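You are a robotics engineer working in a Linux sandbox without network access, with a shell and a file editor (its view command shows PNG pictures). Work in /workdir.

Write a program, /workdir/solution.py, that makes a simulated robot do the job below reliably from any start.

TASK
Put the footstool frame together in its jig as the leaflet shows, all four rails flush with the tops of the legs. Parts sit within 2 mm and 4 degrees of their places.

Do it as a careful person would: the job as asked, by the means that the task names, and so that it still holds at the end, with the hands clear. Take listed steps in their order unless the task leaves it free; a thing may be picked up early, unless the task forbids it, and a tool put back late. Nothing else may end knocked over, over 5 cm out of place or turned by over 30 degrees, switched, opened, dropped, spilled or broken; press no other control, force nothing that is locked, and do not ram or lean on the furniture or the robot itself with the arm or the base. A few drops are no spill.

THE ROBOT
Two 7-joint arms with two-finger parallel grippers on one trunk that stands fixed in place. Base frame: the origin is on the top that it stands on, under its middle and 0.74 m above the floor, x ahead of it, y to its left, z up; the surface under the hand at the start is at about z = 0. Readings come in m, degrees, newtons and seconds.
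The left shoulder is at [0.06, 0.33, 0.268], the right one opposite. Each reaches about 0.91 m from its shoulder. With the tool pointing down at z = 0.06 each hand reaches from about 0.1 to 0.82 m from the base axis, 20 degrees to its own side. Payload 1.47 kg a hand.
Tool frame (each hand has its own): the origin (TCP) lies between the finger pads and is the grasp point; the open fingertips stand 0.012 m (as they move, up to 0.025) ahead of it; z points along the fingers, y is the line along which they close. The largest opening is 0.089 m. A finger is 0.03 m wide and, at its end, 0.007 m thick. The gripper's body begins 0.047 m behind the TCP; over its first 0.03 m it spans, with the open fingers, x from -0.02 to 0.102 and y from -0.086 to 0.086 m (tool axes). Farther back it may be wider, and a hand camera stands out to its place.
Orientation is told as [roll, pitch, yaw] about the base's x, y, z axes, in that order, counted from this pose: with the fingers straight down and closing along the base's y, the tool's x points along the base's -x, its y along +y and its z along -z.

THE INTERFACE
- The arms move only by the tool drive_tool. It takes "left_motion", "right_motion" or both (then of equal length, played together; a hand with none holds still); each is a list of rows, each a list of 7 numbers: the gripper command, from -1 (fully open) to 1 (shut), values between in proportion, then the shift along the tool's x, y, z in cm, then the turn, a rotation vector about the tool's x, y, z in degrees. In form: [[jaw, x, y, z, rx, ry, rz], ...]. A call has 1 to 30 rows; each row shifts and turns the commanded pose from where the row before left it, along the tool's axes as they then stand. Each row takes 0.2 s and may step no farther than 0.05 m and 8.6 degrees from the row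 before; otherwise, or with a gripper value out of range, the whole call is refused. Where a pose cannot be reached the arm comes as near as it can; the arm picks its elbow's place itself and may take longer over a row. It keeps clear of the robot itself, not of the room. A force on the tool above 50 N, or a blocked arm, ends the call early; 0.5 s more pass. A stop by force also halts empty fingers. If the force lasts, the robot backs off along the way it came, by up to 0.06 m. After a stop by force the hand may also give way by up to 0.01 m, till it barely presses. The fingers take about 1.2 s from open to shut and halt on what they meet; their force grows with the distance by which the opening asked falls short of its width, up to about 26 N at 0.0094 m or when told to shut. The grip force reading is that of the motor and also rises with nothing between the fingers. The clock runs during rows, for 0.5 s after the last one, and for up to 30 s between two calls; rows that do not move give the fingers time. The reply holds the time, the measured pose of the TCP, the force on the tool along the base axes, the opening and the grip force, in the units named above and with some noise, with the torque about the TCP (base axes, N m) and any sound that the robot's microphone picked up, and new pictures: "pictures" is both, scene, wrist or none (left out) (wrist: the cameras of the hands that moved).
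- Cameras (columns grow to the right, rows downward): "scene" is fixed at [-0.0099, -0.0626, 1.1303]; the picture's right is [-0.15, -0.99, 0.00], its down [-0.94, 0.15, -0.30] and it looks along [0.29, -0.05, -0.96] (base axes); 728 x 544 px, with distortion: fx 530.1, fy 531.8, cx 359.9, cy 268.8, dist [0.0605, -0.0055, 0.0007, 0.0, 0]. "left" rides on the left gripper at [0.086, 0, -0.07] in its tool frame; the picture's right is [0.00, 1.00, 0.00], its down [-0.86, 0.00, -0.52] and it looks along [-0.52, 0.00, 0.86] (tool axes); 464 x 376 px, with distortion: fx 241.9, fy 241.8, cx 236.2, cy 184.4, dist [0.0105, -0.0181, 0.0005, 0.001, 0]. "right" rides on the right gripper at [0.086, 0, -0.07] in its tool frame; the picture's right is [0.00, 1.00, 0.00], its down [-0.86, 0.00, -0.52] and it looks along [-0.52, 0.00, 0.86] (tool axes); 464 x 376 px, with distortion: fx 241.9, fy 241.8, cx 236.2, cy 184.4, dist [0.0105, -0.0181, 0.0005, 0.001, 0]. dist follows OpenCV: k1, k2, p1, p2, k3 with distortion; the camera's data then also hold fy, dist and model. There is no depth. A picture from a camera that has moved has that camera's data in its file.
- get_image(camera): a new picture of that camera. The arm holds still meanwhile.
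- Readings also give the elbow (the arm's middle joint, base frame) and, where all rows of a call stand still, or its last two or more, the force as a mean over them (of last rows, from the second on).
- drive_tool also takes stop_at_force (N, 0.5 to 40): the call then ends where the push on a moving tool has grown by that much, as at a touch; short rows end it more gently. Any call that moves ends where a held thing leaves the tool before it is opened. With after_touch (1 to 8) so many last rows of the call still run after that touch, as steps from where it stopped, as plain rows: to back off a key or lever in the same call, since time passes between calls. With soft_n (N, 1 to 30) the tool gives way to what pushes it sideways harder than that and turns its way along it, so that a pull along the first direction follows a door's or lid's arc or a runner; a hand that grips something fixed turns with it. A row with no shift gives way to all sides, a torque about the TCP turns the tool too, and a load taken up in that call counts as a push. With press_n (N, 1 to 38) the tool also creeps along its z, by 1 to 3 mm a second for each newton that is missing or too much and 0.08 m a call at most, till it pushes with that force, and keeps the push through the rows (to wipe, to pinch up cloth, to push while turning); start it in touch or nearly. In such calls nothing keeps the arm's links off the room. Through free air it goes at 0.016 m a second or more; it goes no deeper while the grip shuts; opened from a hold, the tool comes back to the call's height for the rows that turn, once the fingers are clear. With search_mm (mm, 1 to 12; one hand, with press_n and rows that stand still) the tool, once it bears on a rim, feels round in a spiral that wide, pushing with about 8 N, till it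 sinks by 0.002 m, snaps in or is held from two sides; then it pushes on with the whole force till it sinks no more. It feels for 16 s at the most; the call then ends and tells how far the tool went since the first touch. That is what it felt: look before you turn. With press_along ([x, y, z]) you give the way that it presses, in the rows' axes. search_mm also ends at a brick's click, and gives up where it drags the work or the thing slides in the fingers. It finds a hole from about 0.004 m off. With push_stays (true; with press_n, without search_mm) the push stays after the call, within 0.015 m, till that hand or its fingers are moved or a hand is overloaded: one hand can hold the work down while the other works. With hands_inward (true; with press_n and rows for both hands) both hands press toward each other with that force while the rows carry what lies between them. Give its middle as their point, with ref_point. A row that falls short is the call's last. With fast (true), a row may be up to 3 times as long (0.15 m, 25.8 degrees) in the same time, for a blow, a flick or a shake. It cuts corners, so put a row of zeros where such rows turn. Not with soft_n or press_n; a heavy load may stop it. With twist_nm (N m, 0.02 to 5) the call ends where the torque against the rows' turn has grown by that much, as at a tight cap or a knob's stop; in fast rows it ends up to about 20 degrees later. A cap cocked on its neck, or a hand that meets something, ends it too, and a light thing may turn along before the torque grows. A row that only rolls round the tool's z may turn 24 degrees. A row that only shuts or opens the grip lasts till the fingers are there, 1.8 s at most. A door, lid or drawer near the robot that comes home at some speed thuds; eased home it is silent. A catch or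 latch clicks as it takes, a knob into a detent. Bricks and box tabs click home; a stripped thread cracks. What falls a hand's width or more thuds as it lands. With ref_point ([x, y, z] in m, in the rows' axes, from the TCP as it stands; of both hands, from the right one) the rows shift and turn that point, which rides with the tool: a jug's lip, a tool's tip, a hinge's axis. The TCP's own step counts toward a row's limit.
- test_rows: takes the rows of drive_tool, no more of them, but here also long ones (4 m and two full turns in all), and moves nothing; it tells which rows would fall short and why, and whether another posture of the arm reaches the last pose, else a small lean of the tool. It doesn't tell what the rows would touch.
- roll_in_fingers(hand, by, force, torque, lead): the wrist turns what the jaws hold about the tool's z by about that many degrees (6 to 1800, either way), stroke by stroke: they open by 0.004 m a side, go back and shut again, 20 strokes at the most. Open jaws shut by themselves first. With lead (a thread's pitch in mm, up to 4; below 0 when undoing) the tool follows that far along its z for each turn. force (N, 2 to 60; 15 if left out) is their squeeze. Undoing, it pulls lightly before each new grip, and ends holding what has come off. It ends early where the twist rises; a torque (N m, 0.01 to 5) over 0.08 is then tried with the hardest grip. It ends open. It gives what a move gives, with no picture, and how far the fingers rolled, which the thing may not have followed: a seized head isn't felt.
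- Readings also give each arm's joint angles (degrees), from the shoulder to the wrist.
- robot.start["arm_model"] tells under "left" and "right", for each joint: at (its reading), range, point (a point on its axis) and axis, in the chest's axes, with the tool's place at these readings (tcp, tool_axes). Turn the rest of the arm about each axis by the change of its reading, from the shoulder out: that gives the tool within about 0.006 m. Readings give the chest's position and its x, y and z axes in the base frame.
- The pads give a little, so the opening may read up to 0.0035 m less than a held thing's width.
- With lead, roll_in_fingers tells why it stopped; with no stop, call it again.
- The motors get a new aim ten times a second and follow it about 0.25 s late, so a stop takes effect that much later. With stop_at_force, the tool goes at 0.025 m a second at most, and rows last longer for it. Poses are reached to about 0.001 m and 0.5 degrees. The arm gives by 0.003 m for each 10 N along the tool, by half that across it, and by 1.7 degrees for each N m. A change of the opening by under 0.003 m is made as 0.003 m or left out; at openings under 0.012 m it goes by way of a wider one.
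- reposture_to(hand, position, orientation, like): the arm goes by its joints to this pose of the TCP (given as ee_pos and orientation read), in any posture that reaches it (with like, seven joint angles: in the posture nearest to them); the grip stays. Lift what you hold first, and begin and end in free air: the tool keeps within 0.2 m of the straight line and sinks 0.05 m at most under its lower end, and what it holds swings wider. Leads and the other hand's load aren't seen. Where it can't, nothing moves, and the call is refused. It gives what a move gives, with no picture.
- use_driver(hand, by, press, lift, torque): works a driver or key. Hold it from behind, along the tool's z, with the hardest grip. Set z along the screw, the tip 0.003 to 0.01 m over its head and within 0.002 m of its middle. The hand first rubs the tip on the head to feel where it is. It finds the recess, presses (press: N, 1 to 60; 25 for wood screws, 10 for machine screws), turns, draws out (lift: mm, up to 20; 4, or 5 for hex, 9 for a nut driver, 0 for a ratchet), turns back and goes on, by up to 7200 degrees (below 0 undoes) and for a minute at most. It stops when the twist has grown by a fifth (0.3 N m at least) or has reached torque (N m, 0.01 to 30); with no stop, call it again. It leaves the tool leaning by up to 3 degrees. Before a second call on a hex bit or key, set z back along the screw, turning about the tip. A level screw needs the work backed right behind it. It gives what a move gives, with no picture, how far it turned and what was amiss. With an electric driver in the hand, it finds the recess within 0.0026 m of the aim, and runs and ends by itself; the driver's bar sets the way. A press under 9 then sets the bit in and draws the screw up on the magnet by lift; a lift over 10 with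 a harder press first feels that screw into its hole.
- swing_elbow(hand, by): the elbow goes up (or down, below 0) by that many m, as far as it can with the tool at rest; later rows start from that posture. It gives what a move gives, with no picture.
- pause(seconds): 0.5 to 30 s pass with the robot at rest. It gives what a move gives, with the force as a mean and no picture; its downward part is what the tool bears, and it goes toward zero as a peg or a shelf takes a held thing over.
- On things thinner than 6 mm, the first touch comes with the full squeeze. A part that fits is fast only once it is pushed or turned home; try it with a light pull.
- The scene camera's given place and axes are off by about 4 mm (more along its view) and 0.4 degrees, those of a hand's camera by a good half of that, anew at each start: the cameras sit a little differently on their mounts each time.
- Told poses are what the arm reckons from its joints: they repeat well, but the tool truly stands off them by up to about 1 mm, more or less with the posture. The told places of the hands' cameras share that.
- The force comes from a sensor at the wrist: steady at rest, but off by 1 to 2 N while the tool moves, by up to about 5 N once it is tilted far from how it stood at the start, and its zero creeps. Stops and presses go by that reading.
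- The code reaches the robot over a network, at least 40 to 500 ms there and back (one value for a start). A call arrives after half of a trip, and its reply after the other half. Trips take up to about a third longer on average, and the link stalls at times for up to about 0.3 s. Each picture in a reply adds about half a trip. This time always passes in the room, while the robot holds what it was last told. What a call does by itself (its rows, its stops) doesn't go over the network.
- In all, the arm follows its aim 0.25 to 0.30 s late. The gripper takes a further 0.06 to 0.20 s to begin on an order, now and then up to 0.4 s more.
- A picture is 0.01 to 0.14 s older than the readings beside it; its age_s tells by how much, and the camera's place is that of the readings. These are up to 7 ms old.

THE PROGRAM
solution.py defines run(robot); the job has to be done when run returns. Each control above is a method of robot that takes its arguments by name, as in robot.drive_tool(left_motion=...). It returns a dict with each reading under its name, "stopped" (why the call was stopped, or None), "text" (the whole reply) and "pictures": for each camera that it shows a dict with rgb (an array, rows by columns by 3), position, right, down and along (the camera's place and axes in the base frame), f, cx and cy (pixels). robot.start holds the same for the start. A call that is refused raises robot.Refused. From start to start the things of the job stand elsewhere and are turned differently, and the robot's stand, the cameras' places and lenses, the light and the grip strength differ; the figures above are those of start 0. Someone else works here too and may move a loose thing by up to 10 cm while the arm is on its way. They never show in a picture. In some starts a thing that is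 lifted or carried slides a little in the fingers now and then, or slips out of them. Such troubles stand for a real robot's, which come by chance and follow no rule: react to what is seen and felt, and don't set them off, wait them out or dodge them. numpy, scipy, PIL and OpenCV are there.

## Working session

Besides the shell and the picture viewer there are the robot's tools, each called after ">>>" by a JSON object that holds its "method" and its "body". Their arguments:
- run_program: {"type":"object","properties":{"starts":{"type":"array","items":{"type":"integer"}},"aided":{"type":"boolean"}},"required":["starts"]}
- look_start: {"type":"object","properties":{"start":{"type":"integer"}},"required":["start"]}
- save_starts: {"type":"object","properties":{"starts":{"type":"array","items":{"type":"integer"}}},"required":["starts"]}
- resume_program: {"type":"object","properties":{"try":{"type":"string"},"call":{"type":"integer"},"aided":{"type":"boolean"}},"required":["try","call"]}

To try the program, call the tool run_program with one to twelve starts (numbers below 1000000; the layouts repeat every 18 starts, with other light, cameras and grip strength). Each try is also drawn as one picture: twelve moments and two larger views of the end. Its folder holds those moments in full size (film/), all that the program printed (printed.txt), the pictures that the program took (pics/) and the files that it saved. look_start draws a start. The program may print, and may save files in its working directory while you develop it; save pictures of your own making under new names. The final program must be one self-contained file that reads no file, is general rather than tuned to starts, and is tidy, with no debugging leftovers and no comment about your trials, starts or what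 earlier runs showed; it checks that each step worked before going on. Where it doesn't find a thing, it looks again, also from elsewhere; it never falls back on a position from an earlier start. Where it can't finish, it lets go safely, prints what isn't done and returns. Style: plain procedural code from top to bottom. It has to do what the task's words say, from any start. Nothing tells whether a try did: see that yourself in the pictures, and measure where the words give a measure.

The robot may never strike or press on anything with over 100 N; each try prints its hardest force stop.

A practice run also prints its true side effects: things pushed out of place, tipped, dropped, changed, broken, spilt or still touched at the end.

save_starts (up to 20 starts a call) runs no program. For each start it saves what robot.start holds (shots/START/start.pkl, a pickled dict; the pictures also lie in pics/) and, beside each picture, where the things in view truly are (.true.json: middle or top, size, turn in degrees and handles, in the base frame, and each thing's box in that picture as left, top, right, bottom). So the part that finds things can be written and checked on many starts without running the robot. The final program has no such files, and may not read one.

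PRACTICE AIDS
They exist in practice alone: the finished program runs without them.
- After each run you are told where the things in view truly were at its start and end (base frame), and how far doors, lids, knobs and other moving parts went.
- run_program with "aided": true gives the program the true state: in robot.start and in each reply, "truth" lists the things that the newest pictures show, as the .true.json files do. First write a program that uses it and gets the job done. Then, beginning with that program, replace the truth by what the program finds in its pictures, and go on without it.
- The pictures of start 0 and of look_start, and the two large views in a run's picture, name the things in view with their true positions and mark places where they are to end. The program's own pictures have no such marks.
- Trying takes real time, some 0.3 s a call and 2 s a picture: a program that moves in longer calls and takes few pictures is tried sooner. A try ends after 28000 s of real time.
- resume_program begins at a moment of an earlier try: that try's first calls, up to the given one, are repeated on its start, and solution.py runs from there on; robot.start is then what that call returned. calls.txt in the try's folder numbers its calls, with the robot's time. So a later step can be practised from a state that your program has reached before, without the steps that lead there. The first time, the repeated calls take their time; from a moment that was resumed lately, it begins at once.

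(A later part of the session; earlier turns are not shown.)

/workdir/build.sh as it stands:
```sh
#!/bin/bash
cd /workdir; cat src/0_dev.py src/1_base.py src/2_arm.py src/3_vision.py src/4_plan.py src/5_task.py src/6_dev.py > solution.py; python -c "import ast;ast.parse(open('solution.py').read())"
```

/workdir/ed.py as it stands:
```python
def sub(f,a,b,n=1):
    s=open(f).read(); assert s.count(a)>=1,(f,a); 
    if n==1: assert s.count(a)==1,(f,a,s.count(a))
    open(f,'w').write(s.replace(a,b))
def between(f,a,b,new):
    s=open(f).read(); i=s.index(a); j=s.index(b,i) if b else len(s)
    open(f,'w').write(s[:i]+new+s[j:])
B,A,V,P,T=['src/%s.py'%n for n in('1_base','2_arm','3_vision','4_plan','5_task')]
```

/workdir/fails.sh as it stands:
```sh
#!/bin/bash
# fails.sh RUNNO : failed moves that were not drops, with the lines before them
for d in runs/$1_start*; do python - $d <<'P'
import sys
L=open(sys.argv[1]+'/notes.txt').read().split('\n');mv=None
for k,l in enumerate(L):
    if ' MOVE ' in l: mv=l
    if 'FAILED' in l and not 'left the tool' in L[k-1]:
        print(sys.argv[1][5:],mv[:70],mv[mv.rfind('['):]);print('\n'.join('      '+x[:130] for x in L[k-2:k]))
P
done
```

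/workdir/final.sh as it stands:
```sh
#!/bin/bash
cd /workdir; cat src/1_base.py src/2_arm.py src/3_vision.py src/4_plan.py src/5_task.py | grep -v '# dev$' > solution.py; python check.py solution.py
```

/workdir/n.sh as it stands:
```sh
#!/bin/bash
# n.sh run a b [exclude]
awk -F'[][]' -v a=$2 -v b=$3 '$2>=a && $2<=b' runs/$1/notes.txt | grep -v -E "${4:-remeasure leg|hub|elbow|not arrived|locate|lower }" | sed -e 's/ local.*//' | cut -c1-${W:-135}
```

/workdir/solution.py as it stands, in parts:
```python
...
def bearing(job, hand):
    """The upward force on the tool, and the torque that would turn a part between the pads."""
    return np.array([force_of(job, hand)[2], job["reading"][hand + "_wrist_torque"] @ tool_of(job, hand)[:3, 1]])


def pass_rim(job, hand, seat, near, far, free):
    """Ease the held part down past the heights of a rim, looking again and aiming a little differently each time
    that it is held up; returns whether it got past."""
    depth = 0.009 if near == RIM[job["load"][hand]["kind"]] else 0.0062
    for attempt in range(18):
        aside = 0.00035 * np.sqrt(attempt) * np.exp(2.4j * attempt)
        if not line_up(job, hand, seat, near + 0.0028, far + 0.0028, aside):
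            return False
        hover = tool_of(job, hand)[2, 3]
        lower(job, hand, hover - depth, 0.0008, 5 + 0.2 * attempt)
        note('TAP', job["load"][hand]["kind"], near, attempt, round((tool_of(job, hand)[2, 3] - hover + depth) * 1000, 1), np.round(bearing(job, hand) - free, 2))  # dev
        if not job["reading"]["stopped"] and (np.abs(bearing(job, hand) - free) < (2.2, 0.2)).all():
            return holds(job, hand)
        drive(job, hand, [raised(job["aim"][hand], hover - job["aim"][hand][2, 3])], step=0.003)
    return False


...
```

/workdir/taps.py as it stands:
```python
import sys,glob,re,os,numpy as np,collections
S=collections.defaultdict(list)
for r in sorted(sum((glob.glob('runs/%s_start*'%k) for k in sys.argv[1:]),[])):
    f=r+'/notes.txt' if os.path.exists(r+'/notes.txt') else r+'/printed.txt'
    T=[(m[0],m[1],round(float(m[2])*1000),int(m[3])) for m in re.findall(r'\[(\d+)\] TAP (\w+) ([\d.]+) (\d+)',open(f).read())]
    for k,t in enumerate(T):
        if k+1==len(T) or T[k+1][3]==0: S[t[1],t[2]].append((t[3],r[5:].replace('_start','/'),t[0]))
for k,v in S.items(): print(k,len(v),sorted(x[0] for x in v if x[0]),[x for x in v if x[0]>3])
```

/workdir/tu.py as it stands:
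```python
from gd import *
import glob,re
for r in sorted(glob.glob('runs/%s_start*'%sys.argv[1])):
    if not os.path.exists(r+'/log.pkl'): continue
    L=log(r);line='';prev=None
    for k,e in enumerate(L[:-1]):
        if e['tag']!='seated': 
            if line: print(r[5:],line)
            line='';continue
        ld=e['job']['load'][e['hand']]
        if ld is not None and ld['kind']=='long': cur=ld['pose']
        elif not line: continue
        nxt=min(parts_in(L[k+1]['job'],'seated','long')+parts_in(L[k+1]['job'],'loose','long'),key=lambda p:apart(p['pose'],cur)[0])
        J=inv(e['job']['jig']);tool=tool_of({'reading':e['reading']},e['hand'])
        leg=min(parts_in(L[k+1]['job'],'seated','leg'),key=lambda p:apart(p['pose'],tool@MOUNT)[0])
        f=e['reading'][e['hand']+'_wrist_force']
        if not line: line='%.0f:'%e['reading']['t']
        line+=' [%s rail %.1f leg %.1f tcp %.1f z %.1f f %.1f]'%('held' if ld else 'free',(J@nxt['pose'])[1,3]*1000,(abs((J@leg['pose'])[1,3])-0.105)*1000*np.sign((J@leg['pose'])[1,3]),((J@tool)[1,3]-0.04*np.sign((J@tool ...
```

>>> {"method": "run_program", "body": {"starts": [312,313,314,315,316,317,318,319,320,321,322,323]}}

```text
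start 312: the program ran to its end; ended at 1295 s after 826 calls; force stops 0; side effects: none; picture: runs/026_start312/film.png
truly, at the start (base frame, m): slotted leg middle [0.361, 0.348, 0.075], turned -176.0 degrees; slotted leg middle [0.499, 0.4, 0.075], turned -136.0 degrees; slotted leg middle [0.301, 0.223, 0.075], turned 82.0 degrees; slotted leg middle [0.084, 0.15, 0.075], turned 39.0 degrees; long oak rail middle [0.349, -0.181, 0.018], turned -172.0 degrees; short walnut rail middle [0.227, -0.25, 0.018], turned -3.0 degrees; long oak rail middle [0.336, -0.437, 0.018], turned -6.0 degrees; short walnut rail middle [0.304, -0.328, 0.018], turned 7.0 degrees; footstool leaflet middle [0.614, -0.028, 0.133], turned -93.0 degrees
truly, at the end (base frame, m): slotted leg middle [0.405, 0.155, 0.087], turned -180.0 degrees; slotted leg middle [0.255, -0.055, 0.087], turned 90.0 degrees; slotted leg middle [0.405, -0.055, 0.087], turned 90.0 degrees; slotted leg middle [0.255, 0.155, 0.087], turned 0.0 degrees; long oak rail middle [0.405, 0.05, 0.144], turned 90.0 degrees; short walnut rail middle [0.33, 0.155, 0.144], turned -180.0 degrees; long oak rail middle [0.255, 0.049, 0.144], turned 90.0 degrees; short walnut rail middle [0.331, -0.055, 0.144], turned 0.0 degrees
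The frame is together in its jig.
{'MOVE': 11, 'FAILED': 2, 'DROPPED': 2, 'PRESS': 0, 'TAP': 12, 'CAP': 0} 1885

start 313: the program ran to its end; ended at 910 s after 509 calls; force stops 0; side effects: none; picture: runs/026_start313/film.png
truly, at the start (base frame, m): slotted leg middle [0.124, 0.169, 0.075], turned 92.0 degrees; slotted leg middle [0.262, 0.271, 0.075], turned -152.0 degrees; slotted leg middle [0.403, 0.309, 0.075], turned -122.0 degrees; slotted leg middle [0.24, 0.359, 0.075], turned -150.0 degrees; long oak rail middle [0.277, -0.156, 0.018], turned 178.0 degrees; short walnut rail middle [0.316, -0.263, 0.018], turned 3.0 degrees; long oak rail middle [0.234, -0.211, 0.018], turned -7.0 degrees; short walnut rail middle [0.334, -0.328, 0.018], turned 11.0 degrees; footstool leaflet middle [0.624, -0.006, 0.133], turned -92.0 degrees
truly, at the end (base frame, m): slotted leg middle [0.405, 0.155, 0.087], turned 180.0 degrees; slotted leg middle [0.255, -0.055, 0.087], turned 180.0 degrees; slotted leg middle [0.405, -0.055, 0.087], turned 180.0 degrees; slotted leg middle [0.255, 0.155, 0.087], turned 90.0 degrees; long oak rail middle [0.405, 0.05, 0.144], turned 90.0 degrees; short walnut rail middle [0.33, 0.155, 0.144], turned 0.0 degrees; long oak rail middle [0.255, 0.051, 0.144], turned -90.0 degrees; short walnut rail middle [0.33, -0.054, 0.144], turned 0.0 degrees
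The frame is together in its jig.
{'MOVE': 8, 'FAILED': 0, 'DROPPED': 0, 'PRESS': 0, 'TAP': 14, 'CAP': 0} 1367

start 314: the program ran to its end; ended at 829 s after 550 calls; force stops 0; side effects: none; picture: runs/026_start314/film.png
truly, at the start (base frame, m): slotted leg middle [0.112, 0.142, 0.075], turned -134.0 degrees; slotted leg middle [0.554, 0.216, 0.075], turned -171.0 degrees; slotted leg middle [0.147, 0.214, 0.075], turned -128.0 degrees; slotted leg middle [0.34, 0.188, 0.075], turned 102.0 degrees; long oak rail middle [0.155, -0.051, 0.018], turned 82.0 degrees; short walnut rail middle [0.313, -0.513, 0.018], turned -177.0 degrees; long oak rail middle [0.304, -0.301, 0.018], turned 162.0 degrees; short walnut rail middle [0.164, -0.416, 0.018], turned 12.0 degrees; footstool leaflet middle [0.583, -0.057, 0.133], turned -100.0 degrees
truly, at the end (base frame, m): slotted leg middle [0.405, 0.055, 0.087], turned -180.0 degrees; slotted leg middle [0.255, -0.155, 0.087], turned 90.0 degrees; slotted leg middle [0.255, 0.055, 0.087], turned -180.0 degrees; slotted leg middle [0.405, -0.155, 0.087], turned 0.0 degrees; long oak rail middle [0.255, -0.05, 0.144], turned 90.0 degrees; short walnut rail middle [0.33, 0.055, 0.144], turned -180.0 degrees; long oak rail middle [0.405, -0.05, 0.144], turned -90.0 degrees; short walnut rail middle [0.33, -0.155, 0.144], turned 0.0 degrees
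The frame is together in its jig.
{'MOVE': 9, 'FAILED': 0, 'DROPPED': 0, 'PRESS': 0, 'TAP': 15, 'CAP': 0} 1365

start 315: the program ran to its end; ended at 721 s after 505 calls; force stops 0; side effects: none; picture: runs/026_start315/film.png
truly, at the start (base frame, m): slotted leg middle [0.292, 0.153, 0.075], turned -100.0 degrees; slotted leg middle [0.181, 0.076, 0.075], turned 113.0 degrees; slotted leg middle [0.356, 0.122, 0.075], turned -96.0 degrees; slotted leg middle [0.427, 0.231, 0.075], turned 79.0 degrees; long oak rail middle [0.362, -0.292, 0.018], turned -1.0 degrees; short walnut rail middle [0.324, -0.401, 0.018], turned -172.0 degrees; long oak rail middle [0.394, -0.343, 0.018], turned 5.0 degrees; short walnut rail middle [0.281, -0.541, 0.018], turned 158.0 degrees; footstool leaflet middle [0.578, -0.018, 0.133], turned -94.0 degrees; new spindle middle [0.295, -0.99, 0.075], turned -90.0 degrees; split spindle middle [0.345, -0.99, 0.075], turned -90.0 degrees; spindle holder middle [0.32, -0.99, 0.015], turned -90.0 degrees
truly, at the end (base frame, m): slotted leg middle [0.255, 0.005, 0.087], turned -90.0 degrees; slotted leg middle [0.405, -0.205, 0.087], turned 0.0 degrees; slotted leg middle [0.255, -0.205, 0.087], turned -180.0 degrees; slotted leg middle [0.405, 0.005, 0.087], turned 90.0 degrees; long oak rail middle [0.405, -0.099, 0.144], turned 90.0 degrees; short walnut rail middle [0.331, 0.005, 0.144], turned -180.0 degrees; long oak rail middle [0.255, -0.1, 0.144], turned 90.0 degrees; short walnut rail middle [0.331, -0.205, 0.144], turned -180.0 degrees
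The frame is together in its jig.
{'MOVE': 8, 'FAILED': 0, 'DROPPED': 0, 'PRESS': 0, 'TAP': 12, 'CAP': 0} 1167

start 316: the program ran to its end; ended at 1887 s after 1122 calls; force stops 0; side effects: none; picture: runs/026_start316/film.png
truly, at the start (base frame, m): slotted leg middle [0.353, 0.473, 0.075], turned 59.0 degrees; slotted leg middle [0.276, 0.384, 0.075], turned 125.0 degrees; slotted leg middle [0.404, 0.404, 0.075], turned -99.0 degrees; slotted leg middle [0.225, 0.228, 0.075], turned -63.0 degrees; long oak rail middle [0.422, -0.185, 0.018], turned -176.0 degrees; short walnut rail middle [0.226, -0.249, 0.018], turned 2.0 degrees; long oak rail middle [0.28, -0.13, 0.018], turned 179.0 degrees; short walnut rail middle [0.319, -0.34, 0.018], turned 152.0 degrees; footstool leaflet middle [0.574, 0.143, 0.133], turned -82.0 degrees
truly, at the end (base frame, m): slotted leg middle [0.405, 0.155, 0.087], turned 0.0 degrees; slotted leg middle [0.255, 0.155, 0.087], turned 0.0 degrees; slotted leg middle [0.405, -0.055, 0.087], turned -90.0 degrees; slotted leg middle [0.255, -0.055, 0.087], turned -90.0 degrees; long oak rail middle [0.256, 0.05, 0.144], turned -90.0 degrees; short walnut rail middle [0.331, -0.055, 0.144], turned 0.0 degrees; long oak rail middle [0.406, 0.05, 0.144], turned -90.0 degrees; short walnut rail middle [0.331, 0.155, 0.144], turned -180.0 degrees
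The frame is together in its jig.
{'MOVE': 13, 'FAILED': 2, 'DROPPED': 1, 'PRESS': 0, 'TAP': 38, 'CAP': 0} 2548

start 317: the program ran to its end; ended at 991 s after 692 calls; force stops 0; side effects: none; picture: runs/026_start317/film.png
truly, at the start (base frame, m): slotted leg middle [0.25, 0.228, 0.075], turned 95.0 degrees; slotted leg middle [0.34, 0.191, 0.075], turned -4.0 degrees; slotted leg middle [0.462, 0.115, 0.075], turned 168.0 degrees; slotted leg middle [0.296, 0.054, 0.075], turned -69.0 degrees; long oak rail middle [0.312, -0.361, 0.018], turned 0.0 degrees; short walnut rail middle [0.351, -0.458, 0.018], turned -2.0 degrees; long oak rail middle [0.316, -0.427, 0.018], turned 0.0 degrees; short walnut rail middle [0.173, -0.603, 0.018], turned 114.0 degrees; footstool leaflet middle [0.599, -0.173, 0.133], turned -93.0 degrees
truly, at the end (base frame, m): slotted leg middle [0.255, -0.045, 0.087], turned 90.0 degrees; slotted leg middle [0.405, -0.045, 0.087], turned -90.0 degrees; slotted leg middle [0.255, -0.255, 0.087], turned 90.0 degrees; slotted leg middle [0.405, -0.255, 0.087], turned -90.0 degrees; long oak rail middle [0.255, -0.15, 0.144], turned 90.0 degrees; short walnut rail middle [0.33, -0.255, 0.144], turned 180.0 degrees; long oak rail middle [0.405, -0.15, 0.144], turned -90.0 degrees; short walnut rail middle [0.33, -0.045, 0.144], turned -180.0 degrees
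The frame is together in its jig.
{'MOVE': 9, 'FAILED': 1, 'DROPPED': 0, 'PRESS': 0, 'TAP': 14, 'CAP': 0} 1591

start 318: the program ran to its end; ended at 715 s after 515 calls; force stops 0; side effects: none; picture: runs/026_start318/film.png
truly, at the start (base frame, m): slotted leg middle [0.208, 0.454, 0.075], turned -130.0 degrees; slotted leg middle [0.441, 0.558, 0.075], turned -37.0 degrees; slotted leg middle [0.232, 0.569, 0.075], turned -69.0 degrees; slotted leg middle [0.333, 0.577, 0.075], turned -113.0 degrees; long oak rail middle [0.253, 0.037, 0.018], turned -1.0 degrees; short walnut rail middle [0.298, -0.104, 0.018], turned -177.0 degrees; long oak rail middle [0.275, -0.037, 0.018], turned -8.0 degrees; short walnut rail middle [0.119, -0.161, 0.018], turned 13.0 degrees; footstool leaflet middle [0.609, 0.262, 0.133], turned -93.0 degrees
truly, at the end (base frame, m): slotted leg middle [0.255, 0.145, 0.087], turned 90.0 degrees; slotted leg middle [0.405, 0.145, 0.087], turned 0.0 degrees; slotted leg middle [0.255, 0.355, 0.087], turned -90.0 degrees; slotted leg middle [0.405, 0.355, 0.087], turned -90.0 degrees; long oak rail middle [0.405, 0.25, 0.144], turned -90.0 degrees; short walnut rail middle [0.331, 0.355, 0.144], turned 180.0 degrees; long oak rail middle [0.255, 0.25, 0.144], turned -90.0 degrees; short walnut rail middle [0.33, 0.145, 0.144], turned 0.0 degrees; new spindle middle [0.295, -0.64, 0.075], turned -90.0 degrees; split spindle middle [0.345, -0.64, 0.075], turned -90.0 degrees; spindle holder middle [0.32, -0.64, 0.015], turned -90.0 degrees
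The frame is together in its jig.
{'MOVE': 8, 'FAILED': 0, 'DROPPED': 0, 'PRESS': 0, 'TAP': 19, 'CAP': 0} 1244

start 319: the program ran to its end; ended at 1108 s after 649 calls; force stops 0; side effects: none; picture: runs/026_start319/film.png
truly, at the start (base frame, m): slotted leg middle [0.51, 0.419, 0.075], turned 92.0 degrees; slotted leg middle [0.198, 0.283, 0.075], turned -11.0 degrees; slotted leg middle [0.268, 0.498, 0.075], turned 72.0 degrees; long oak rail middle [0.191, -0.132, 0.018], turned -31.0 degrees; short walnut rail middle [0.423, -0.281, 0.018], turned 0.0 degrees; long oak rail middle [0.296, -0.24, 0.018], turned -179.0 degrees; short walnut rail middle [0.37, -0.358, 0.018], turned 5.0 degrees; footstool leaflet middle [0.584, -0.015, 0.133], turned -96.0 degrees
truly, at the end (base frame, m): slotted leg middle [0.405, 0.155, 0.087], turned 90.0 degrees; slotted leg middle [0.405, -0.055, 0.087], turned -90.0 degrees; slotted leg middle [0.255, -0.055, 0.087], turned -90.0 degrees; slotted leg middle [0.255, 0.155, 0.087], turned -90.0 degrees; long oak rail middle [0.255, 0.049, 0.144], turned -90.0 degrees; short walnut rail middle [0.33, 0.155, 0.144], turned 0.0 degrees; long oak rail middle [0.405, 0.05, 0.144], turned -90.0 degrees; short walnut rail middle [0.331, -0.055, 0.144], turned 0.0 degrees
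The frame is together in its jig.
{'MOVE': 9, 'FAILED': 1, 'DROPPED': 1, 'PRESS': 0, 'TAP': 18, 'CAP': 0} 1661

start 320: the program ran to its end; ended at 932 s after 651 calls; force stops 0; side effects: none; picture: runs/026_start320/film.png
truly, at the start (base frame, m): slotted leg middle [0.081, 0.192, 0.075], turned 77.0 degrees; slotted leg middle [0.426, 0.151, 0.075], turned -150.0 degrees; slotted leg middle [0.406, 0.238, 0.075], turned -91.0 degrees; slotted leg middle [0.321, 0.217, 0.075], turned -87.0 degrees; long oak rail middle [0.197, -0.235, 0.018], turned 174.0 degrees; short walnut rail middle [0.344, -0.358, 0.018], turned -7.0 degrees; long oak rail middle [0.383, -0.302, 0.018], turned -2.0 degrees; short walnut rail middle [0.362, -0.504, 0.018], turned 76.0 degrees; footstool leaflet middle [0.589, 0.078, 0.133], turned -90.0 degrees
truly, at the end (base frame, m): slotted leg middle [0.255, 0.055, 0.087], turned 90.0 degrees; slotted leg middle [0.255, -0.155, 0.087], turned -180.0 degrees; slotted leg middle [0.405, -0.155, 0.087], turned -180.0 degrees; slotted leg middle [0.405, 0.055, 0.087], turned -90.0 degrees; long oak rail middle [0.405, -0.049, 0.144], turned 90.0 degrees; short walnut rail middle [0.33, 0.055, 0.144], turned 0.0 degrees; long oak rail middle [0.255, -0.05, 0.144], turned 90.0 degrees; short walnut rail middle [0.33, -0.155, 0.144], turned -180.0 degrees
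The frame is together in its jig.
{'MOVE': 10, 'FAILED': 1, 'DROPPED': 1, 'PRESS': 0, 'TAP': 14, 'CAP': 0} 1448

start 321: the program ran to its end; ended at 721 s after 506 calls; force stops 0; side effects: none; picture: runs/026_start321/film.png
truly, at the start (base frame, m): slotted leg middle [0.177, 0.163, 0.075], turned -51.0 degrees; slotted leg middle [0.358, 0.362, 0.075], turned 150.0 degrees; slotted leg middle [0.425, 0.383, 0.075], turned -94.0 degrees; slotted leg middle [0.151, 0.548, 0.075], turned 79.0 degrees; long oak rail middle [0.358, -0.05, 0.018], turned -168.0 degrees; short walnut rail middle [0.472, -0.196, 0.018], turned 6.0 degrees; long oak rail middle [0.383, -0.121, 0.018], turned -3.0 degrees; short walnut rail middle [0.196, -0.224, 0.018], turned -19.0 degrees; footstool leaflet middle [0.605, 0.23, 0.133], turned -94.0 degrees
truly, at the end (base frame, m): slotted leg middle [0.255, 0.045, 0.087], turned -90.0 degrees; slotted leg middle [0.405, 0.255, 0.087], turned -180.0 degrees; slotted leg middle [0.405, 0.045, 0.087], turned -90.0 degrees; slotted leg middle [0.255, 0.255, 0.087], turned -90.0 degrees; long oak rail middle [0.255, 0.15, 0.144], turned -90.0 degrees; short walnut rail middle [0.33, 0.255, 0.144], turned 0.0 degrees; long oak rail middle [0.405, 0.15, 0.144], turned -90.0 degrees; short walnut rail middle [0.33, 0.045, 0.144], turned 0.0 degrees; new spindle middle [0.295, -0.74, 0.075], turned -90.0 degrees
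The frame is together in its jig.
{'MOVE': 8, 'FAILED': 0, 'DROPPED': 0, 'PRESS': 0, 'TAP': 17, 'CAP': 0} 1220

start 322: the program ran to its end; ended at 771 s after 519 calls; force stops 0; side effects: none; picture: runs/026_start322/film.png
truly, at the start (base frame, m): slotted leg middle [0.334, 0.276, 0.075], turned 173.0 degrees; slotted leg middle [0.251, 0.365, 0.075], turned 88.0 degrees; slotted leg middle [0.205, 0.298, 0.075], turned -120.0 degrees; slotted leg middle [0.419, 0.282, 0.075], turned 41.0 degrees; long oak rail middle [0.35, -0.14, 0.018], turned -1.0 degrees; short walnut rail middle [0.309, -0.262, 0.018], turned -10.0 degrees; long oak rail middle [0.357, -0.203, 0.018], turned 3.0 degrees; short walnut rail middle [0.431, -0.425, 0.018], turned 161.0 degrees; footstool leaflet middle [0.6, 0.167, 0.133], turned -95.0 degrees
truly, at the end (base frame, m): slotted leg middle [0.255, -0.055, 0.087], turned 90.0 degrees; slotted leg middle [0.405, 0.155, 0.087], turned 90.0 degrees; slotted leg middle [0.255, 0.155, 0.087], turned 180.0 degrees; slotted leg middle [0.405, -0.055, 0.087], turned 90.0 degrees; long oak rail middle [0.405, 0.05, 0.144], turned 90.0 degrees; short walnut rail middle [0.33, 0.155, 0.144], turned 0.0 degrees; long oak rail middle [0.255, 0.05, 0.144], turned 90.0 degrees; short walnut rail middle [0.331, -0.055, 0.144], turned -180.0 degrees
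The frame is together in its jig.
{'MOVE': 8, 'FAILED': 0, 'DROPPED': 0, 'PRESS': 0, 'TAP': 14, 'CAP': 0} 1259

start 323: the program ran to its end; ended at 989 s after 550 calls; force stops 0; side effects: none; picture: runs/026_start323/film.png
truly, at the start (base frame, m): slotted leg middle [0.303, 0.297, 0.075], turned -154.0 degrees; slotted leg middle [0.266, 0.173, 0.075], turned 143.0 degrees; slotted leg middle [0.21, 0.329, 0.075], turned 169.0 degrees; slotted leg middle [0.455, 0.235, 0.075], turned -52.0 degrees; long oak rail middle [0.103, -0.105, 0.018], turned -84.0 degrees; short walnut rail middle [0.16, -0.425, 0.006], turned -5.0 degrees; long oak rail middle [0.275, -0.297, 0.018], turned -15.0 degrees; short walnut rail middle [0.425, -0.442, 0.018], turned 51.0 degrees; footstool leaflet middle [0.602, -0.04, 0.133], turned -91.0 degrees
truly, at the end (base frame, m): slotted leg middle [0.405, 0.055, 0.087], turned -180.0 degrees; slotted leg middle [0.405, -0.155, 0.087], turned 90.0 degrees; slotted leg middle [0.255, 0.055, 0.087], turned 90.0 degrees; slotted leg middle [0.255, -0.155, 0.087], turned -90.0 degrees; long oak rail middle [0.255, -0.05, 0.144], turned 90.0 degrees; short walnut rail middle [0.33, -0.155, 0.144], turned -180.0 degrees; long oak rail middle [0.405, -0.05, 0.144], turned 90.0 degrees; short walnut rail middle [0.33, 0.055, 0.144], turned 0.0 degrees
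The frame is together in its jig.
{'MOVE': 8, 'FAILED': 0, 'DROPPED': 0, 'PRESS': 0, 'TAP': 15, 'CAP': 0} 1483
```

```bash
cd /workdir; ./fails.sh 026; python taps.py 026; grep -E "MOVE|FAILED|DROPPED" runs/026_start316/notes.txt | cut -c1-130
```

```text
026_start316 [724] MOVE right short (319.9 -339.3 17.4 | 0.00 -0.00 151.82) (-28.0  []
      [961] lower 6.2 -> 3.9 [-1.1  1.   4.3] [-0.04, -0.11, -0.01]
      [961] TAP short 0.011999999999999999 17 3.9 [ 4.8  -0.01]
026_start317 [481] MOVE right long (314.0 -426.3 18.6 | 0.04 -0.04 -179.81) (-40.0  []
      [490] recheck short (-1.0 -1.2 -0.0 | 0.00 -0.00 0.63) 0.31 89
      [490] recheck long (0.7 -0.8 0.1 | 0.00 -0.01 -0.48) 0.25 123
('leg', 14) 48 [1, 1, 1, 2, 2, 3, 3, 4, 4] [(4, '026/318', '367'), (4, '026/321', '360')]
('long', 36) 26 [1] []
('short', 36) 25 [] []
('short', 18) 25 [1, 1, 1, 3] []
('short', 12) 25 [1, 1, 1, 1, 4, 17] [(17, '026/316', '961'), (4, '026/319', '988')]
[106] MOVE left leg (225.7 228.6 75.6 | -0.01 0.01 27.86) (0.0 0.0 53.1 | -180.00 15.00 -90.00) 4.0 0.06 []
[199] MOVE left leg (404.4 404.6 75.5 | 0.00 0.00 80.59) (0.0 0.0 50.0 | 180.00 0.00 -90.00) 4.4 0.06 []
[278] MOVE left leg (353.4 473.6 75.5 | 0.04 -0.02 59.53) (0.0 0.0 50.0 | 180.00 0.00 -0.00) 5.4 0.06 []
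[345] MOVE left leg (276.1 383.7 74.9 | -0.07 -0.00 -144.55) (0.0 0.0 53.1 | 180.00 15.00 180.00) 7.2 0.06 []
[409] MOVE right long (422.5 -183.7 18.2 | 0.03 0.01 -175.84) (-40.0 0.0 12.9 | 180.00 0.00 180.00) 6.7 0.032 []
[506] MOVE right long (280.8 -129.2 18.0 | -0.04 0.00 -0.91) (55.0 -0.0 12.9 | 180.00 0.00 -0.00) 11.0 0.023 []
[579] MOVE left short (225.2 -248.9 17.8 | -0.04 0.02 1.78) (28.0 -0.0 15.9 | 180.00 15.00 -0.00) 7.2 0.032 []
[616] FAILED
[616] DROPPED left short (262.1 -180.0 69.1 | 179.90 14.70 0.80)
[724] MOVE right short (319.9 -339.3 17.4 | 0.00 -0.00 151.82) (-28.0 0.0 12.9 | 180.00 0.00 180.00) 7.5 0.032 []
[962] FAILED
[1080] MOVE left short (330.9 155.6 162.3 | -0.17 -0.04 0.15) (0.0 0.0 12.9 | 180.00 0.00 -0.00) 2.2 0.032 ['spot']
[1243] MOVE left long (256.1 54.2 144.5 | 0.04 -0.02 90.06) (-40.0 0.0 12.9 | 180.00 0.00 180.00) 5.5 0.032 []
[1424] MOVE left long (406.0 54.1 144.3 | -0.00 -0.01 89.94) (-40.0 0.0 12.9 | 180.00 0.00 180.00) 6.8 0.032 []
[1616] MOVE right short (226.8 -243.8 17.5 | 0.02 0.01 -177.98) (-28.0 0.0 15.9 | 180.00 15.00 180.00) 6.8 0.032 []
[1706] MOVE left short (379.9 501.5 17.7 | 0.01 0.00 45.22) (28.0 -0.0 12.9 | 180.00 0.00 -0.00) 9.5 0.032 []
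```

```bash
cd /workdir && W=140 ./n.sh 026_start316 755 840 "remeasure leg|hub|elbow|not arrived|lower " | head -60; W=140 ./n.sh 026_start316 940 1085 "remeasure leg|hub|elbow|not arrived|lower |proud|home" | head -40
```

```text
[755] gripped 0.012 27.6 (-28.2 0.3 12.7 | -179.78 -0.01 -179.93) [-0.1  0.   0.3]
[770] grip (-0.1 0.1 -0.5 | -0.00 -0.55 0.04) 0.85
[772] grip (0.1 0.0 -0.2 | 0.01 -0.46 0.00) 0.84
[772] locate (0.9 -1.1 0.4 | -0.01 -0.08 0.02) 0.91 376
[772] remeasure long (75.3 -0.1 144.2 | -0.01 0.01 89.97) 0.87 79
[772] line up (-0.1 -1.3 66.3 | -0.11 -0.06 -0.15) target (0.2 104.5 144.0 | -0.02 0.01 -179.88)
[777] grip (0.1 -0.0 -0.7 | 0.00 -0.75 0.01) 0.84
[777] locate (0.9 -1.0 0.4 | -0.02 -0.12 0.01) 0.89 297
[777] remeasure long (75.3 0.1 144.1 | 0.03 0.02 89.95) 0.82 70
[777] line up (0.2 -0.2 43.4 | -0.10 -0.08 -0.17) target (0.1 104.5 144.0 | -0.02 0.01 -179.87)
[780]    there (0.2 -0.1 0.3 | -0.10 -0.08 -0.17)
[783] TAP short 0.036 0 -0.2 [ 0.4  -0.05]
[784] grip (0.2 -0.1 1.3 | -0.00 0.14 -0.03) 0.89
[784] line up (-0.2 0.5 28.9 | -0.10 0.06 -0.21) target (0.1 104.7 144.0 | -0.02 0.01 -179.80)
[787]    there (-0.1 -0.5 -0.0 | 0.22 0.15 0.39)
[790] TAP short 0.018 0 0.6 [2.2  0.04]
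[793] grip (-0.1 0.1 -0.3 | -0.00 -0.39 0.01) 0.86
[793] line up (0.5 -0.3 23.3 | 0.21 -2.16 0.35) target (0.1 104.7 144.0 | -0.02 0.01 -179.80)
[796]    there (-0.1 0.2 0.6 | -0.08 -0.17 0.25)
[798] TAP short 0.018 1 0.9 [2.4  0.05]
[801] grip (0.1 -0.0 -1.1 | -0.01 -0.48 -0.00) 0.83
[801] line up (-0.0 0.6 24.3 | 0.01 -2.48 0.15) target (0.1 104.7 144.0 | -0.02 0.01 -179.80)
[804]    there (0.4 0.4 -0.6 | 0.02 -0.28 0.15)
[806] TAP short 0.018 2 2.2 [4.   0.12]
[809] grip (0.0 -0.0 -1.0 | -0.01 -0.44 -0.00) 0.88
[809] line up (0.1 -0.3 23.0 | 0.02 -2.49 0.16) target (0.1 104.7 144.0 | -0.02 0.01 -179.80)
[812]    there (0.2 -0.6 0.4 | -0.09 -0.10 -0.34)
[815] TAP short 0.018 3 1.3 [2.   0.06]
[816] grip (0.0 -0.0 -0.8 | -0.01 -0.39 -0.01) 0.79
[816] line up (0.5 0.3 19.2 | -0.08 -2.21 -0.35) target (0.1 104.7 144.0 | -0.02 0.01 -179.80)
[819]    there (0.0 -0.2 1.4 | -0.09 0.08 -0.35)
[821] TAP short 0.011999999999999999 0 3.6 [7.3  0.22]
[824] grip (-0.7 -0.0 -1.4 | -0.00 1.30 -0.00) 0.85
[824] line up (1.0 0.5 19.2 | -0.08 -1.11 0.05) target (0.1 104.7 144.0 | -0.02 0.01 -179.80)
[827]    there (0.4 0.1 1.7 | 0.22 0.18 -0.04)
[829] TAP short 0.011999999999999999 1 4.5 [ 1.1  -0.03]
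[832] grip (-0.4 0.0 0.7 | -0.00 2.13 -0.01) 0.95
[832] line up (0.1 0.2 17.6 | 0.12 -0.38 0.36) target (0.1 104.7 144.0 | -0.02 0.01 -179.80)
[835]    there (-0.6 0.3 1.3 | 0.03 0.21 0.15)
[838] TAP short 0.011999999999999999 2 4.3 [6.2  0.18]
[840] grip (-0.7 -0.0 -1.1 | -0.00 1.33 -0.01) 0.94
[840] line up (-0.1 -0.0 17.6 | -0.08 -0.65 0.14) target (0.1 104.7 144.0 | -0.02 0.01 -179.80)
[940]    there (0.5 0.6 2.7 | 0.06 0.31 -0.16)
[943] TAP short 0.011999999999999999 15 4.6 [ 2.   -0.03]
[945] grip (-0.8 0.0 -1.1 | -0.00 0.93 -0.01) 0.81
[945] line up (0.8 -0.3 21.2 | 0.06 -1.25 -0.05) target (0.1 104.7 144.0 | -0.02 0.01 -179.80)
[948]    there (0.3 -0.3 3.0 | 0.08 -0.16 0.25)
[951] TAP short 0.011999999999999999 16 5.7 [ 1.7  -0.07]
[954] grip (1.4 -0.0 1.6 | 0.00 4.89 -0.02) 0.66
[954] line up (0.9 0.9 15.0 | 0.04 2.54 0.25) target (0.1 104.7 144.0 | -0.02 0.01 -179.80)
[958]    there (0.2 0.9 2.6 | 0.31 -0.47 0.01)
[961] TAP short 0.011999999999999999 17 3.9 [ 4.8  -0.01]
[962] FAILED
[966] grip (-0.8 -0.0 0.4 | -0.00 -0.08 -0.00) 0.45
[976] no route right (409.6 153.1 219.9 | 180.00 36.10 0.30) (294.0 -465.0 420.0 | 180.00 0.00 -30.00)
[976] no route right (409.6 153.1 219.9 | 180.00 36.10 0.30) (398.5 -206.9 420.0 | 180.00 0.00 20.00)
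[976] no route right (409.6 153.1 219.9 | 180.00 36.10 0.30) (398.5 -206.9 420.0 | 180.00 0.00 110.00)
[976] no route right (409.6 153.1 219.9 | 180.00 36.10 0.30) (398.5 -206.9 420.0 | 180.00 0.00 -70.00)
[976] no route right (409.6 153.1 219.9 | 180.00 36.10 0.30) (398.5 -453.1 420.0 | 180.00 0.00 -20.00)
[976] no route right (409.6 153.1 219.9 | 180.00 36.10 0.30) (398.5 -453.1 420.0 | 180.00 0.00 70.00)
[976] no route right (409.6 153.1 219.9 | 180.00 36.10 0.30) (398.5 -453.1 420.0 | -180.00 0.00 -110.00)
[1026] reposture left [  2.6 -39.6 -18.3 116.7 -11.8 101.3  15.9]
[1079] reposture right [  1.3 -39.5 -17.6 116.9 -11.4 100.8  15.5]
[1080] remeasure long (75.3 3.1 144.4 | -0.02 -0.01 89.94) 0.73 1082
[1080] remeasure long (-74.6 3.2 144.8 | -0.06 0.13 -90.04) 0.81 1130
[1080] remeasure short (-0.2 -104.3 143.5 | -0.01 -0.01 0.07) 0.17 725
[1080] remeasure short (0.1 105.0 144.1 | 0.00 0.00 0.02) 0.26 590
[1080] found short (226.8 -243.8 17.5 | 0.01 -0.00 -178.00) 0.79
[1080] found short (330.9 155.6 162.3 | -0.17 -0.04 0.15) 0.78
[1080] MOVE left short (330.9 155.6 162.3 | -0.17 -0.04 0.15) (0.0 0.0 12.9 | 180.00 0.00 -0.00) 2.2 0.032 ['spot']
```

```bash
cd /workdir && W=140 ./n.sh 026_start317 480 600 "remeasure leg|hub|elbow|lower |proud|home" | head -30; grep found runs/026_start317/notes.txt | head -8; python - <<'E'
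import pickle,cv2,numpy as np
L=pickle.load(open('runs/026_start317/log.pkl','rb'))
E=[e for e in L if e['tag']=='take' and 480<e['reading']['t']<620][:2]
print([(e['reading']['t'],e['picture'].get('age_s')) for e in E])
cv2.imwrite('tmp/a.png',np.hstack([e['picture']['rgb'][...,::-1] for e in E]))
E
```

```text
[481] locate (0.9 -1.2 0.3 | -0.18 -0.01 0.08) 0.91 446
[481] remeasure long (-75.3 -0.0 143.9 | 0.01 0.01 -90.08) 0.84 105
[481] MOVE right long (314.0 -426.3 18.6 | 0.04 -0.04 -179.81) (-40.0 0.0 12.9 | 180.00 0.00 180.00) 12.1 0.018000000000000002 []
[490] recheck short (-1.0 -1.2 -0.0 | 0.00 -0.00 0.63) 0.31 89
[490] recheck long (0.7 -0.8 0.1 | 0.00 -0.01 -0.48) 0.25 123
[490] FAILED
[567] reposture right [  2.3 -39.5 -18.1 116.6 -11.6 101.3  16. ]
[568] remeasure long (-74.8 -0.1 144.6 | -0.06 0.04 -90.05) 0.83 900
[568] remeasure long (75.0 -0.1 144.3 | -0.00 -0.03 89.72) 0.27 948
[568] remeasure short (0.3 -104.8 143.5 | -0.00 0.01 -0.02) 0.15 482
[568] remeasure short (-0.4 104.9 144.0 | 0.00 -0.02 -0.19) 0.16 786
[568] found long (313.9 -412.9 6.2 | 90.00 -0.02 -179.21) 0.87
[568] found short (172.2 -601.9 18.7 | -0.01 0.01 -66.27) 0.74
[568] found short (349.7 -451.6 5.8 | 86.89 -0.09 -179.54) 0.87
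[568] MOVE right long (313.9 -412.9 6.2 | 90.00 -0.02 -179.21) (117.0 25.6 0.0 | -90.00 0.00 -150.00) 8.0 0.055999999999999994 ['meeting']
[83] found long (314.1 -425.6 18.7 | -0.00 -0.02 -179.81) 0.88
[83] found long (310.6 -360.0 18.6 | -0.00 -0.04 -179.76) 0.88
[83] found short (349.4 -457.2 18.6 | -0.00 -0.01 177.93) 0.82
[83] found short (172.1 -601.8 18.9 | -0.01 0.01 -66.31) 0.76
[83] found leg (294.6 54.2 75.0 | 0.03 0.03 20.66) 0.75
[83] found leg (249.9 228.8 75.6 | 0.02 0.00 4.95) 0.66
[83] found leg (460.8 115.7 75.3 | 0.04 -0.02 77.61) 0.65
[83] found leg (339.5 191.4 75.1 | 0.01 0.03 -4.27) 0.65
[(489.6, 0.039), (603.9, 0.038)]
```

View /workdir/tmp/a.png

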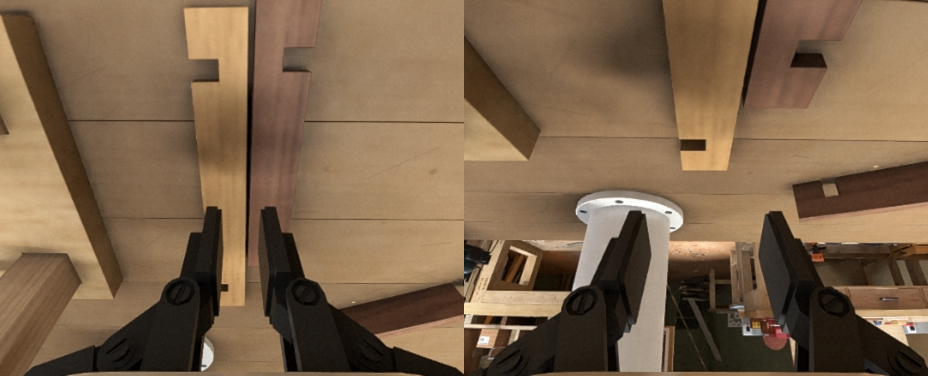

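```bash
cd /workdir && W=140 ./n.sh 026_start317 370 450 "remeasure leg|proud|home|locate|line up|there" | head -30; python - <<'E'
import pickle,cv2,numpy as np
L=pickle.load(open('runs/026_start317/log.pkl','rb'))
E=[e for e in L if 385<e['reading']['t']<480]
print([(e['reading']['t'],e['tag']) for e in E])
E=E[:5]+E[-1:]
I=[e['picture']['rgb'][...,::-1] for e in E]
cv2.imwrite('tmp/a.png',np.vstack([np.hstack(I[:3]),np.hstack(I[3:6])]))
E
ls runs/026_start317/film
```

```text
[372] recheck long (-0.2 -0.0 -0.1 | -0.00 -0.01 0.01) 0.9 80
[374] gripped 0.0122 27.8 (-40.5 0.5 13.0 | 179.83 0.05 -179.93) [0.7 0.3 0.6]
[385] not arrived right [1.6000e-03 1.6916e+00] None
[385] side step [0. 0.] 0.030588097606823045 0.030588097606823045
[385] hub right 20 0
[392] not arrived right [0.0067 1.5614] None
[392] hub right 20 90
[402] elbow [ 30.3 -37.3  16.5 149.1   9.8  66.8 -51.2] [ 30.3 -37.3  16.6 149.    9.9  66.9 -51. ] [0.0008 0.5567]
[403] grip (-5.6 -0.0 19.0 | -0.00 -5.66 0.02) 0.54
[407] grip (-3.3 -0.1 3.2 | -0.00 6.67 -0.09) 0.85
[411] elbow [ 30.1 -35.9  16.6 144.5   9.9  71.2 -49.2] [ 30.1 -36.   16.5 144.6   9.9  71.2 -49.3] [0.0005 0.34  ]
[412] grip (-0.1 0.0 0.3 | -0.00 0.57 -0.03) 0.95
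[414] grip (-0.1 0.0 0.3 | -0.01 0.45 -0.03) 0.93
[418] grip (-0.2 0.0 0.1 | -0.00 0.46 -0.01) 0.85
[424] lower 8.6 -> 0.4 [ 0.7 -0.5  1.6] [-0.3, -0.01, 0.08]
[424] TAP long 0.036 0 0.4 [ 2.1  -0.34]
[426] grip (1.3 0.0 0.8 | -0.00 -1.00 -0.06) 0.75
[432] lower 9.2 -> -0.2 [-0.1 -0.2 -0.8] [0.06, 0.01, 0.01]
[432] TAP long 0.036 1 -0.2 [-0.3   0.02]
[433] grip (-0.3 0.1 0.7 | -0.00 -0.48 -0.03) 0.83
[439] lower 2.0 -> -0.5 [ 0.2 -0.1 -0.4] [0.08, 0.01, 0.02]
[441] not arrived right [0.0046 0.3303] stopped in row 8 (right hand): the force on the tool changed by as much as was asked; the commanded 
[441] lower 6.9 -> 4.5 [0.  0.1 1.3] [0.19, 0.06, 0.02]
[444] remeasure long (-75.3 -0.7 144.0 | 0.01 0.01 -90.08) 0.84 74
[444] true up [-0.   -0.94 -0.  ]
[450] remeasure long (-75.2 -0.8 143.9 | 0.01 0.00 -90.13) 0.83 74
[450] true up [-0.   -0.96 -0.  ]
[(403.4, 'bring'), (407.4, 'bring'), (412.0, 'bring'), (414.1, 'line_up'), (418.4, 'line_up'), (425.9, 'line_up'), (432.9, 'line_up'), (443.5, 'seen_seated'), (449.6, 'seen_seated'), (455.2, 'seen_seated'), (461.6, 'seen_seated'), (467.6, 'seen_seated'), (473.4, 'seen_seated')]
00_0s.png
01_39s.png
02_62s.png
03_130s.png
04_182s.png
05_229s.png
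06_316s.png
07_392s.png
08_541s.png
09_786s.png
10_873s.png
11_991s.png
```

View /workdir/tmp/a.png

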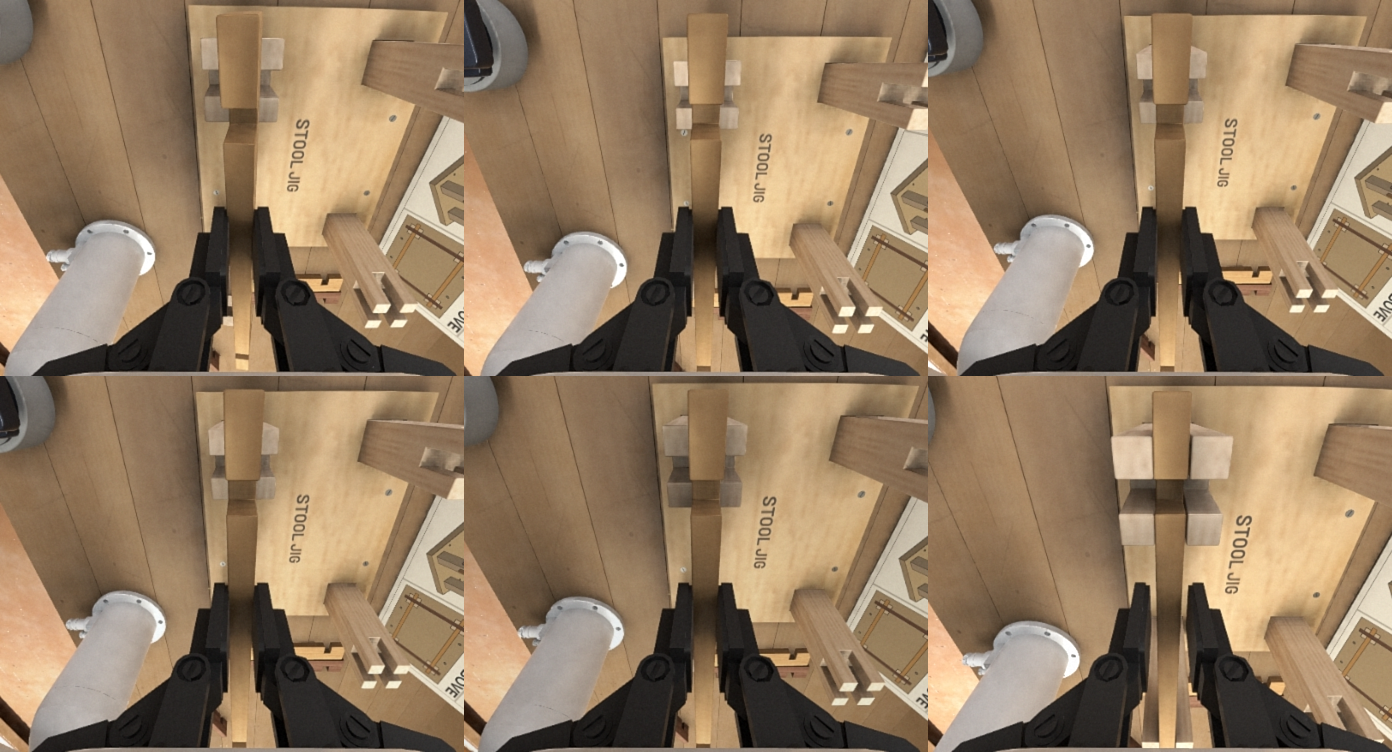

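```bash
cd /workdir && cat > taps2.py <<'E'
import sys,glob,re,numpy as np
rows=[]
for r in sorted(sum((glob.glob('runs/%s_start*'%k) for k in sys.argv[1:]),[])):
    T=[(int(m[0]),m[1],round(float(m[2])*1000),int(m[3]),float(m[4]),*map(float,m[5].split())) for m in re.findall(r'\[(\d+)\] TAP (\w+) ([\d.]+) (\d+) (\S+) \[(.*)\]',open(r+'/notes.txt').read())]
    for k,t in enumerate(T):
        if t[2]!=18: continue
        ok=k+1<len(T) and T[k+1][2]==12
        n=0
        while ok and k+1+n<len(T) and T[k+1+n][2]==12: n+=1
        rows.append((ok,t[4],t[5],t[6],n,r[5:],t[0]))
A=np.array([r[1:5] for r in rows if r[0]]);print(len(A),'passed; pct left',np.percentile(A[:,0],[5,50,90,97]),'force',np.percentile(A[:,1],[5,50,90,97]))
for r in sorted(rows,key=lambda r:r[2]):
    if r[0] and (r[2]>1.1 or r[4]>3) or not r[0] and r[2]<3.5: print(r)
E
python taps2.py 020 022 025 026; W=140 ./n.sh 026_start317 440 482 "remeasure leg|proud|home|locate|line up|there" | head -20; python tu.py 026 | tail -30
```

```text
75 passed; pct left [-0.83   0.1    0.9    1.456] force [-0.3    0.2    0.76   1.856]
(True, -0.3, 0.0, -0.07, 4, '022_start235', 612)
(True, -0.1, 0.0, 0.01, 5, '026_start319', 948)
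(True, 0.6, 0.3, -0.04, 5, '022_start238', 594)
(True, -0.6, 0.4, 0.01, 7, '022_start232', 1180)
(False, 2.2, 0.8, 0.04, 0, '026_start314', 584)
(False, 2.6, 1.2, 0.04, 0, '022_start229', 534)
(True, 1.0, 1.6, 0.05, 1, '020_start201', 694)
(False, 1.6, 1.7, 0.1, 0, '022_start232', 1172)
(True, 0.6, 1.7, 0.09, 2, '022_start235', 712)
(True, 1.5, 1.9, 0.1, 2, '022_start251', 724)
(True, 1.3, 2.0, 0.06, 18, '026_start316', 815)
(True, 0.7, 2.2, 0.13, 2, '026_start314', 592)
(False, 0.6, 2.2, 0.04, 0, '026_start316', 790)
(False, 1.5, 2.3, 0.15, 0, '020_start201', 670)
(False, 1.8, 2.4, 0.15, 0, '020_start223', 732)
(False, 0.9, 2.4, 0.05, 0, '026_start316', 798)
(False, 1.3, 2.6, 0.15, 0, '020_start201', 678)
(False, 2.0, 2.7, 0.16, 0, '026_start313', 683)
(False, 1.5, 2.8, 0.12, 0, '020_start200', 1120)
(False, 2.0, 2.9, 0.11, 0, '026_start319', 849)
(False, 1.7, 3.1, 0.11, 0, '020_start201', 686)
(False, 1.7, 3.4, 0.1, 0, '020_start227', 594)
(False, 2.3, 3.4, 0.18, 0, '020_start227', 601)
[441] not arrived right [0.0046 0.3303] stopped in row 8 (right hand): the force on the tool changed by as much as was asked; the commanded 
[441] lower 6.9 -> 4.5 [0.  0.1 1.3] [0.19, 0.06, 0.02]
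[444] remeasure long (-75.3 -0.7 144.0 | 0.01 0.01 -90.08) 0.84 74
[444] true up [-0.   -0.94 -0.  ]
[450] remeasure long (-75.2 -0.8 143.9 | 0.01 0.00 -90.13) 0.83 74
[450] true up [-0.   -0.96 -0.  ]
[455] remeasure long (-75.3 1.1 144.0 | 0.01 0.01 -90.12) 0.92 74
[455] true up [0.   0.96 0.  ]
[462] remeasure long (-75.0 -0.6 143.9 | 0.00 -0.01 -90.14) 0.92 74
[462] true up [-0.   -0.76 -0.  ]
[468] remeasure long (-75.0 1.1 143.9 | 0.01 -0.01 -90.14) 0.88 72
[468] true up [0.   0.88 0.  ]
[473] remeasure long (-75.3 0.1 143.9 | 0.01 -0.01 -90.11) 0.93 76
[481] remeasure long (-75.3 -0.0 143.9 | 0.01 0.01 -90.08) 0.84 105
[481] MOVE right long (314.0 -426.3 18.6 | 0.04 -0.04 -179.81) (-40.0 0.0 12.9 | 180.00 0.00 180.00) 12.1 0.018000000000000002 []
```

```bash
cd /workdir && cat > taps3.py <<'E'
import sys,glob,re,numpy as np,collections
S=collections.defaultdict(list)
for r in sorted(sum((glob.glob('runs/%s_start*'%k) for k in sys.argv[1:]),[])):
    T=[(int(m[0]),m[1],round(float(m[2])*1000),int(m[3]),float(m[4]),*map(float,m[5].split())) for m in re.findall(r'\[(\d+)\] TAP (\w+) ([\d.]+) (\d+) (\S+) \[(.*)\]',open(r+'/notes.txt').read())]
    for k,t in enumerate(T):
        if (k+1==len(T) or T[k+1][3]==0) and t[3]<17: S[t[1:3]].append(t[4:])
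for k,v in S.items():
    A=np.abs(v);print(k,len(A),'force',np.percentile(A[:,1],[50,90,97,100]).round(1),'over 1.4:',(A[:,1]>1.4).sum(),'torque',np.percentile(A[:,2],[50,90,100]).round(2))
E
python taps3.py 020 022 025 026
```

```text
('leg', 14) 146 force [0.2 0.5 0.9 1.8] over 1.4: 2 torque [0.03 0.06 0.19]
('long', 36) 78 force [0.2 0.4 0.6 0.8] over 1.4: 0 torque [0.02 0.06 0.13]
('short', 36) 75 force [0.2 0.5 0.6 1.3] over 1.4: 0 torque [0.02 0.06 0.17]
('short', 18) 75 force [0.2 0.8 1.9 2.2] over 1.4: 5 torque [0.03 0.07 0.13]
('short', 12) 74 force [0.2 1.2 1.9 2.1] over 1.4: 6 torque [0.03 0.07 0.16]
```

```bash
cd /workdir && python - <<'E'
from ed import *
sub(T,'''        if not job["reading"]["stopped"] and (np.abs(bearing(job, hand) - free) < (2.2, 0.2)).all():''','''        if not job["reading"]["stopped"] and (np.abs(bearing(job, hand) - free) < (1.4 + 0.08 * attempt, 0.2)).all():''')
E
./final.sh && cp solution.py tmp/solution_final_candidate.py && ./build.sh
```

```text
unused globals []
1975 lines; over 120: 0
```

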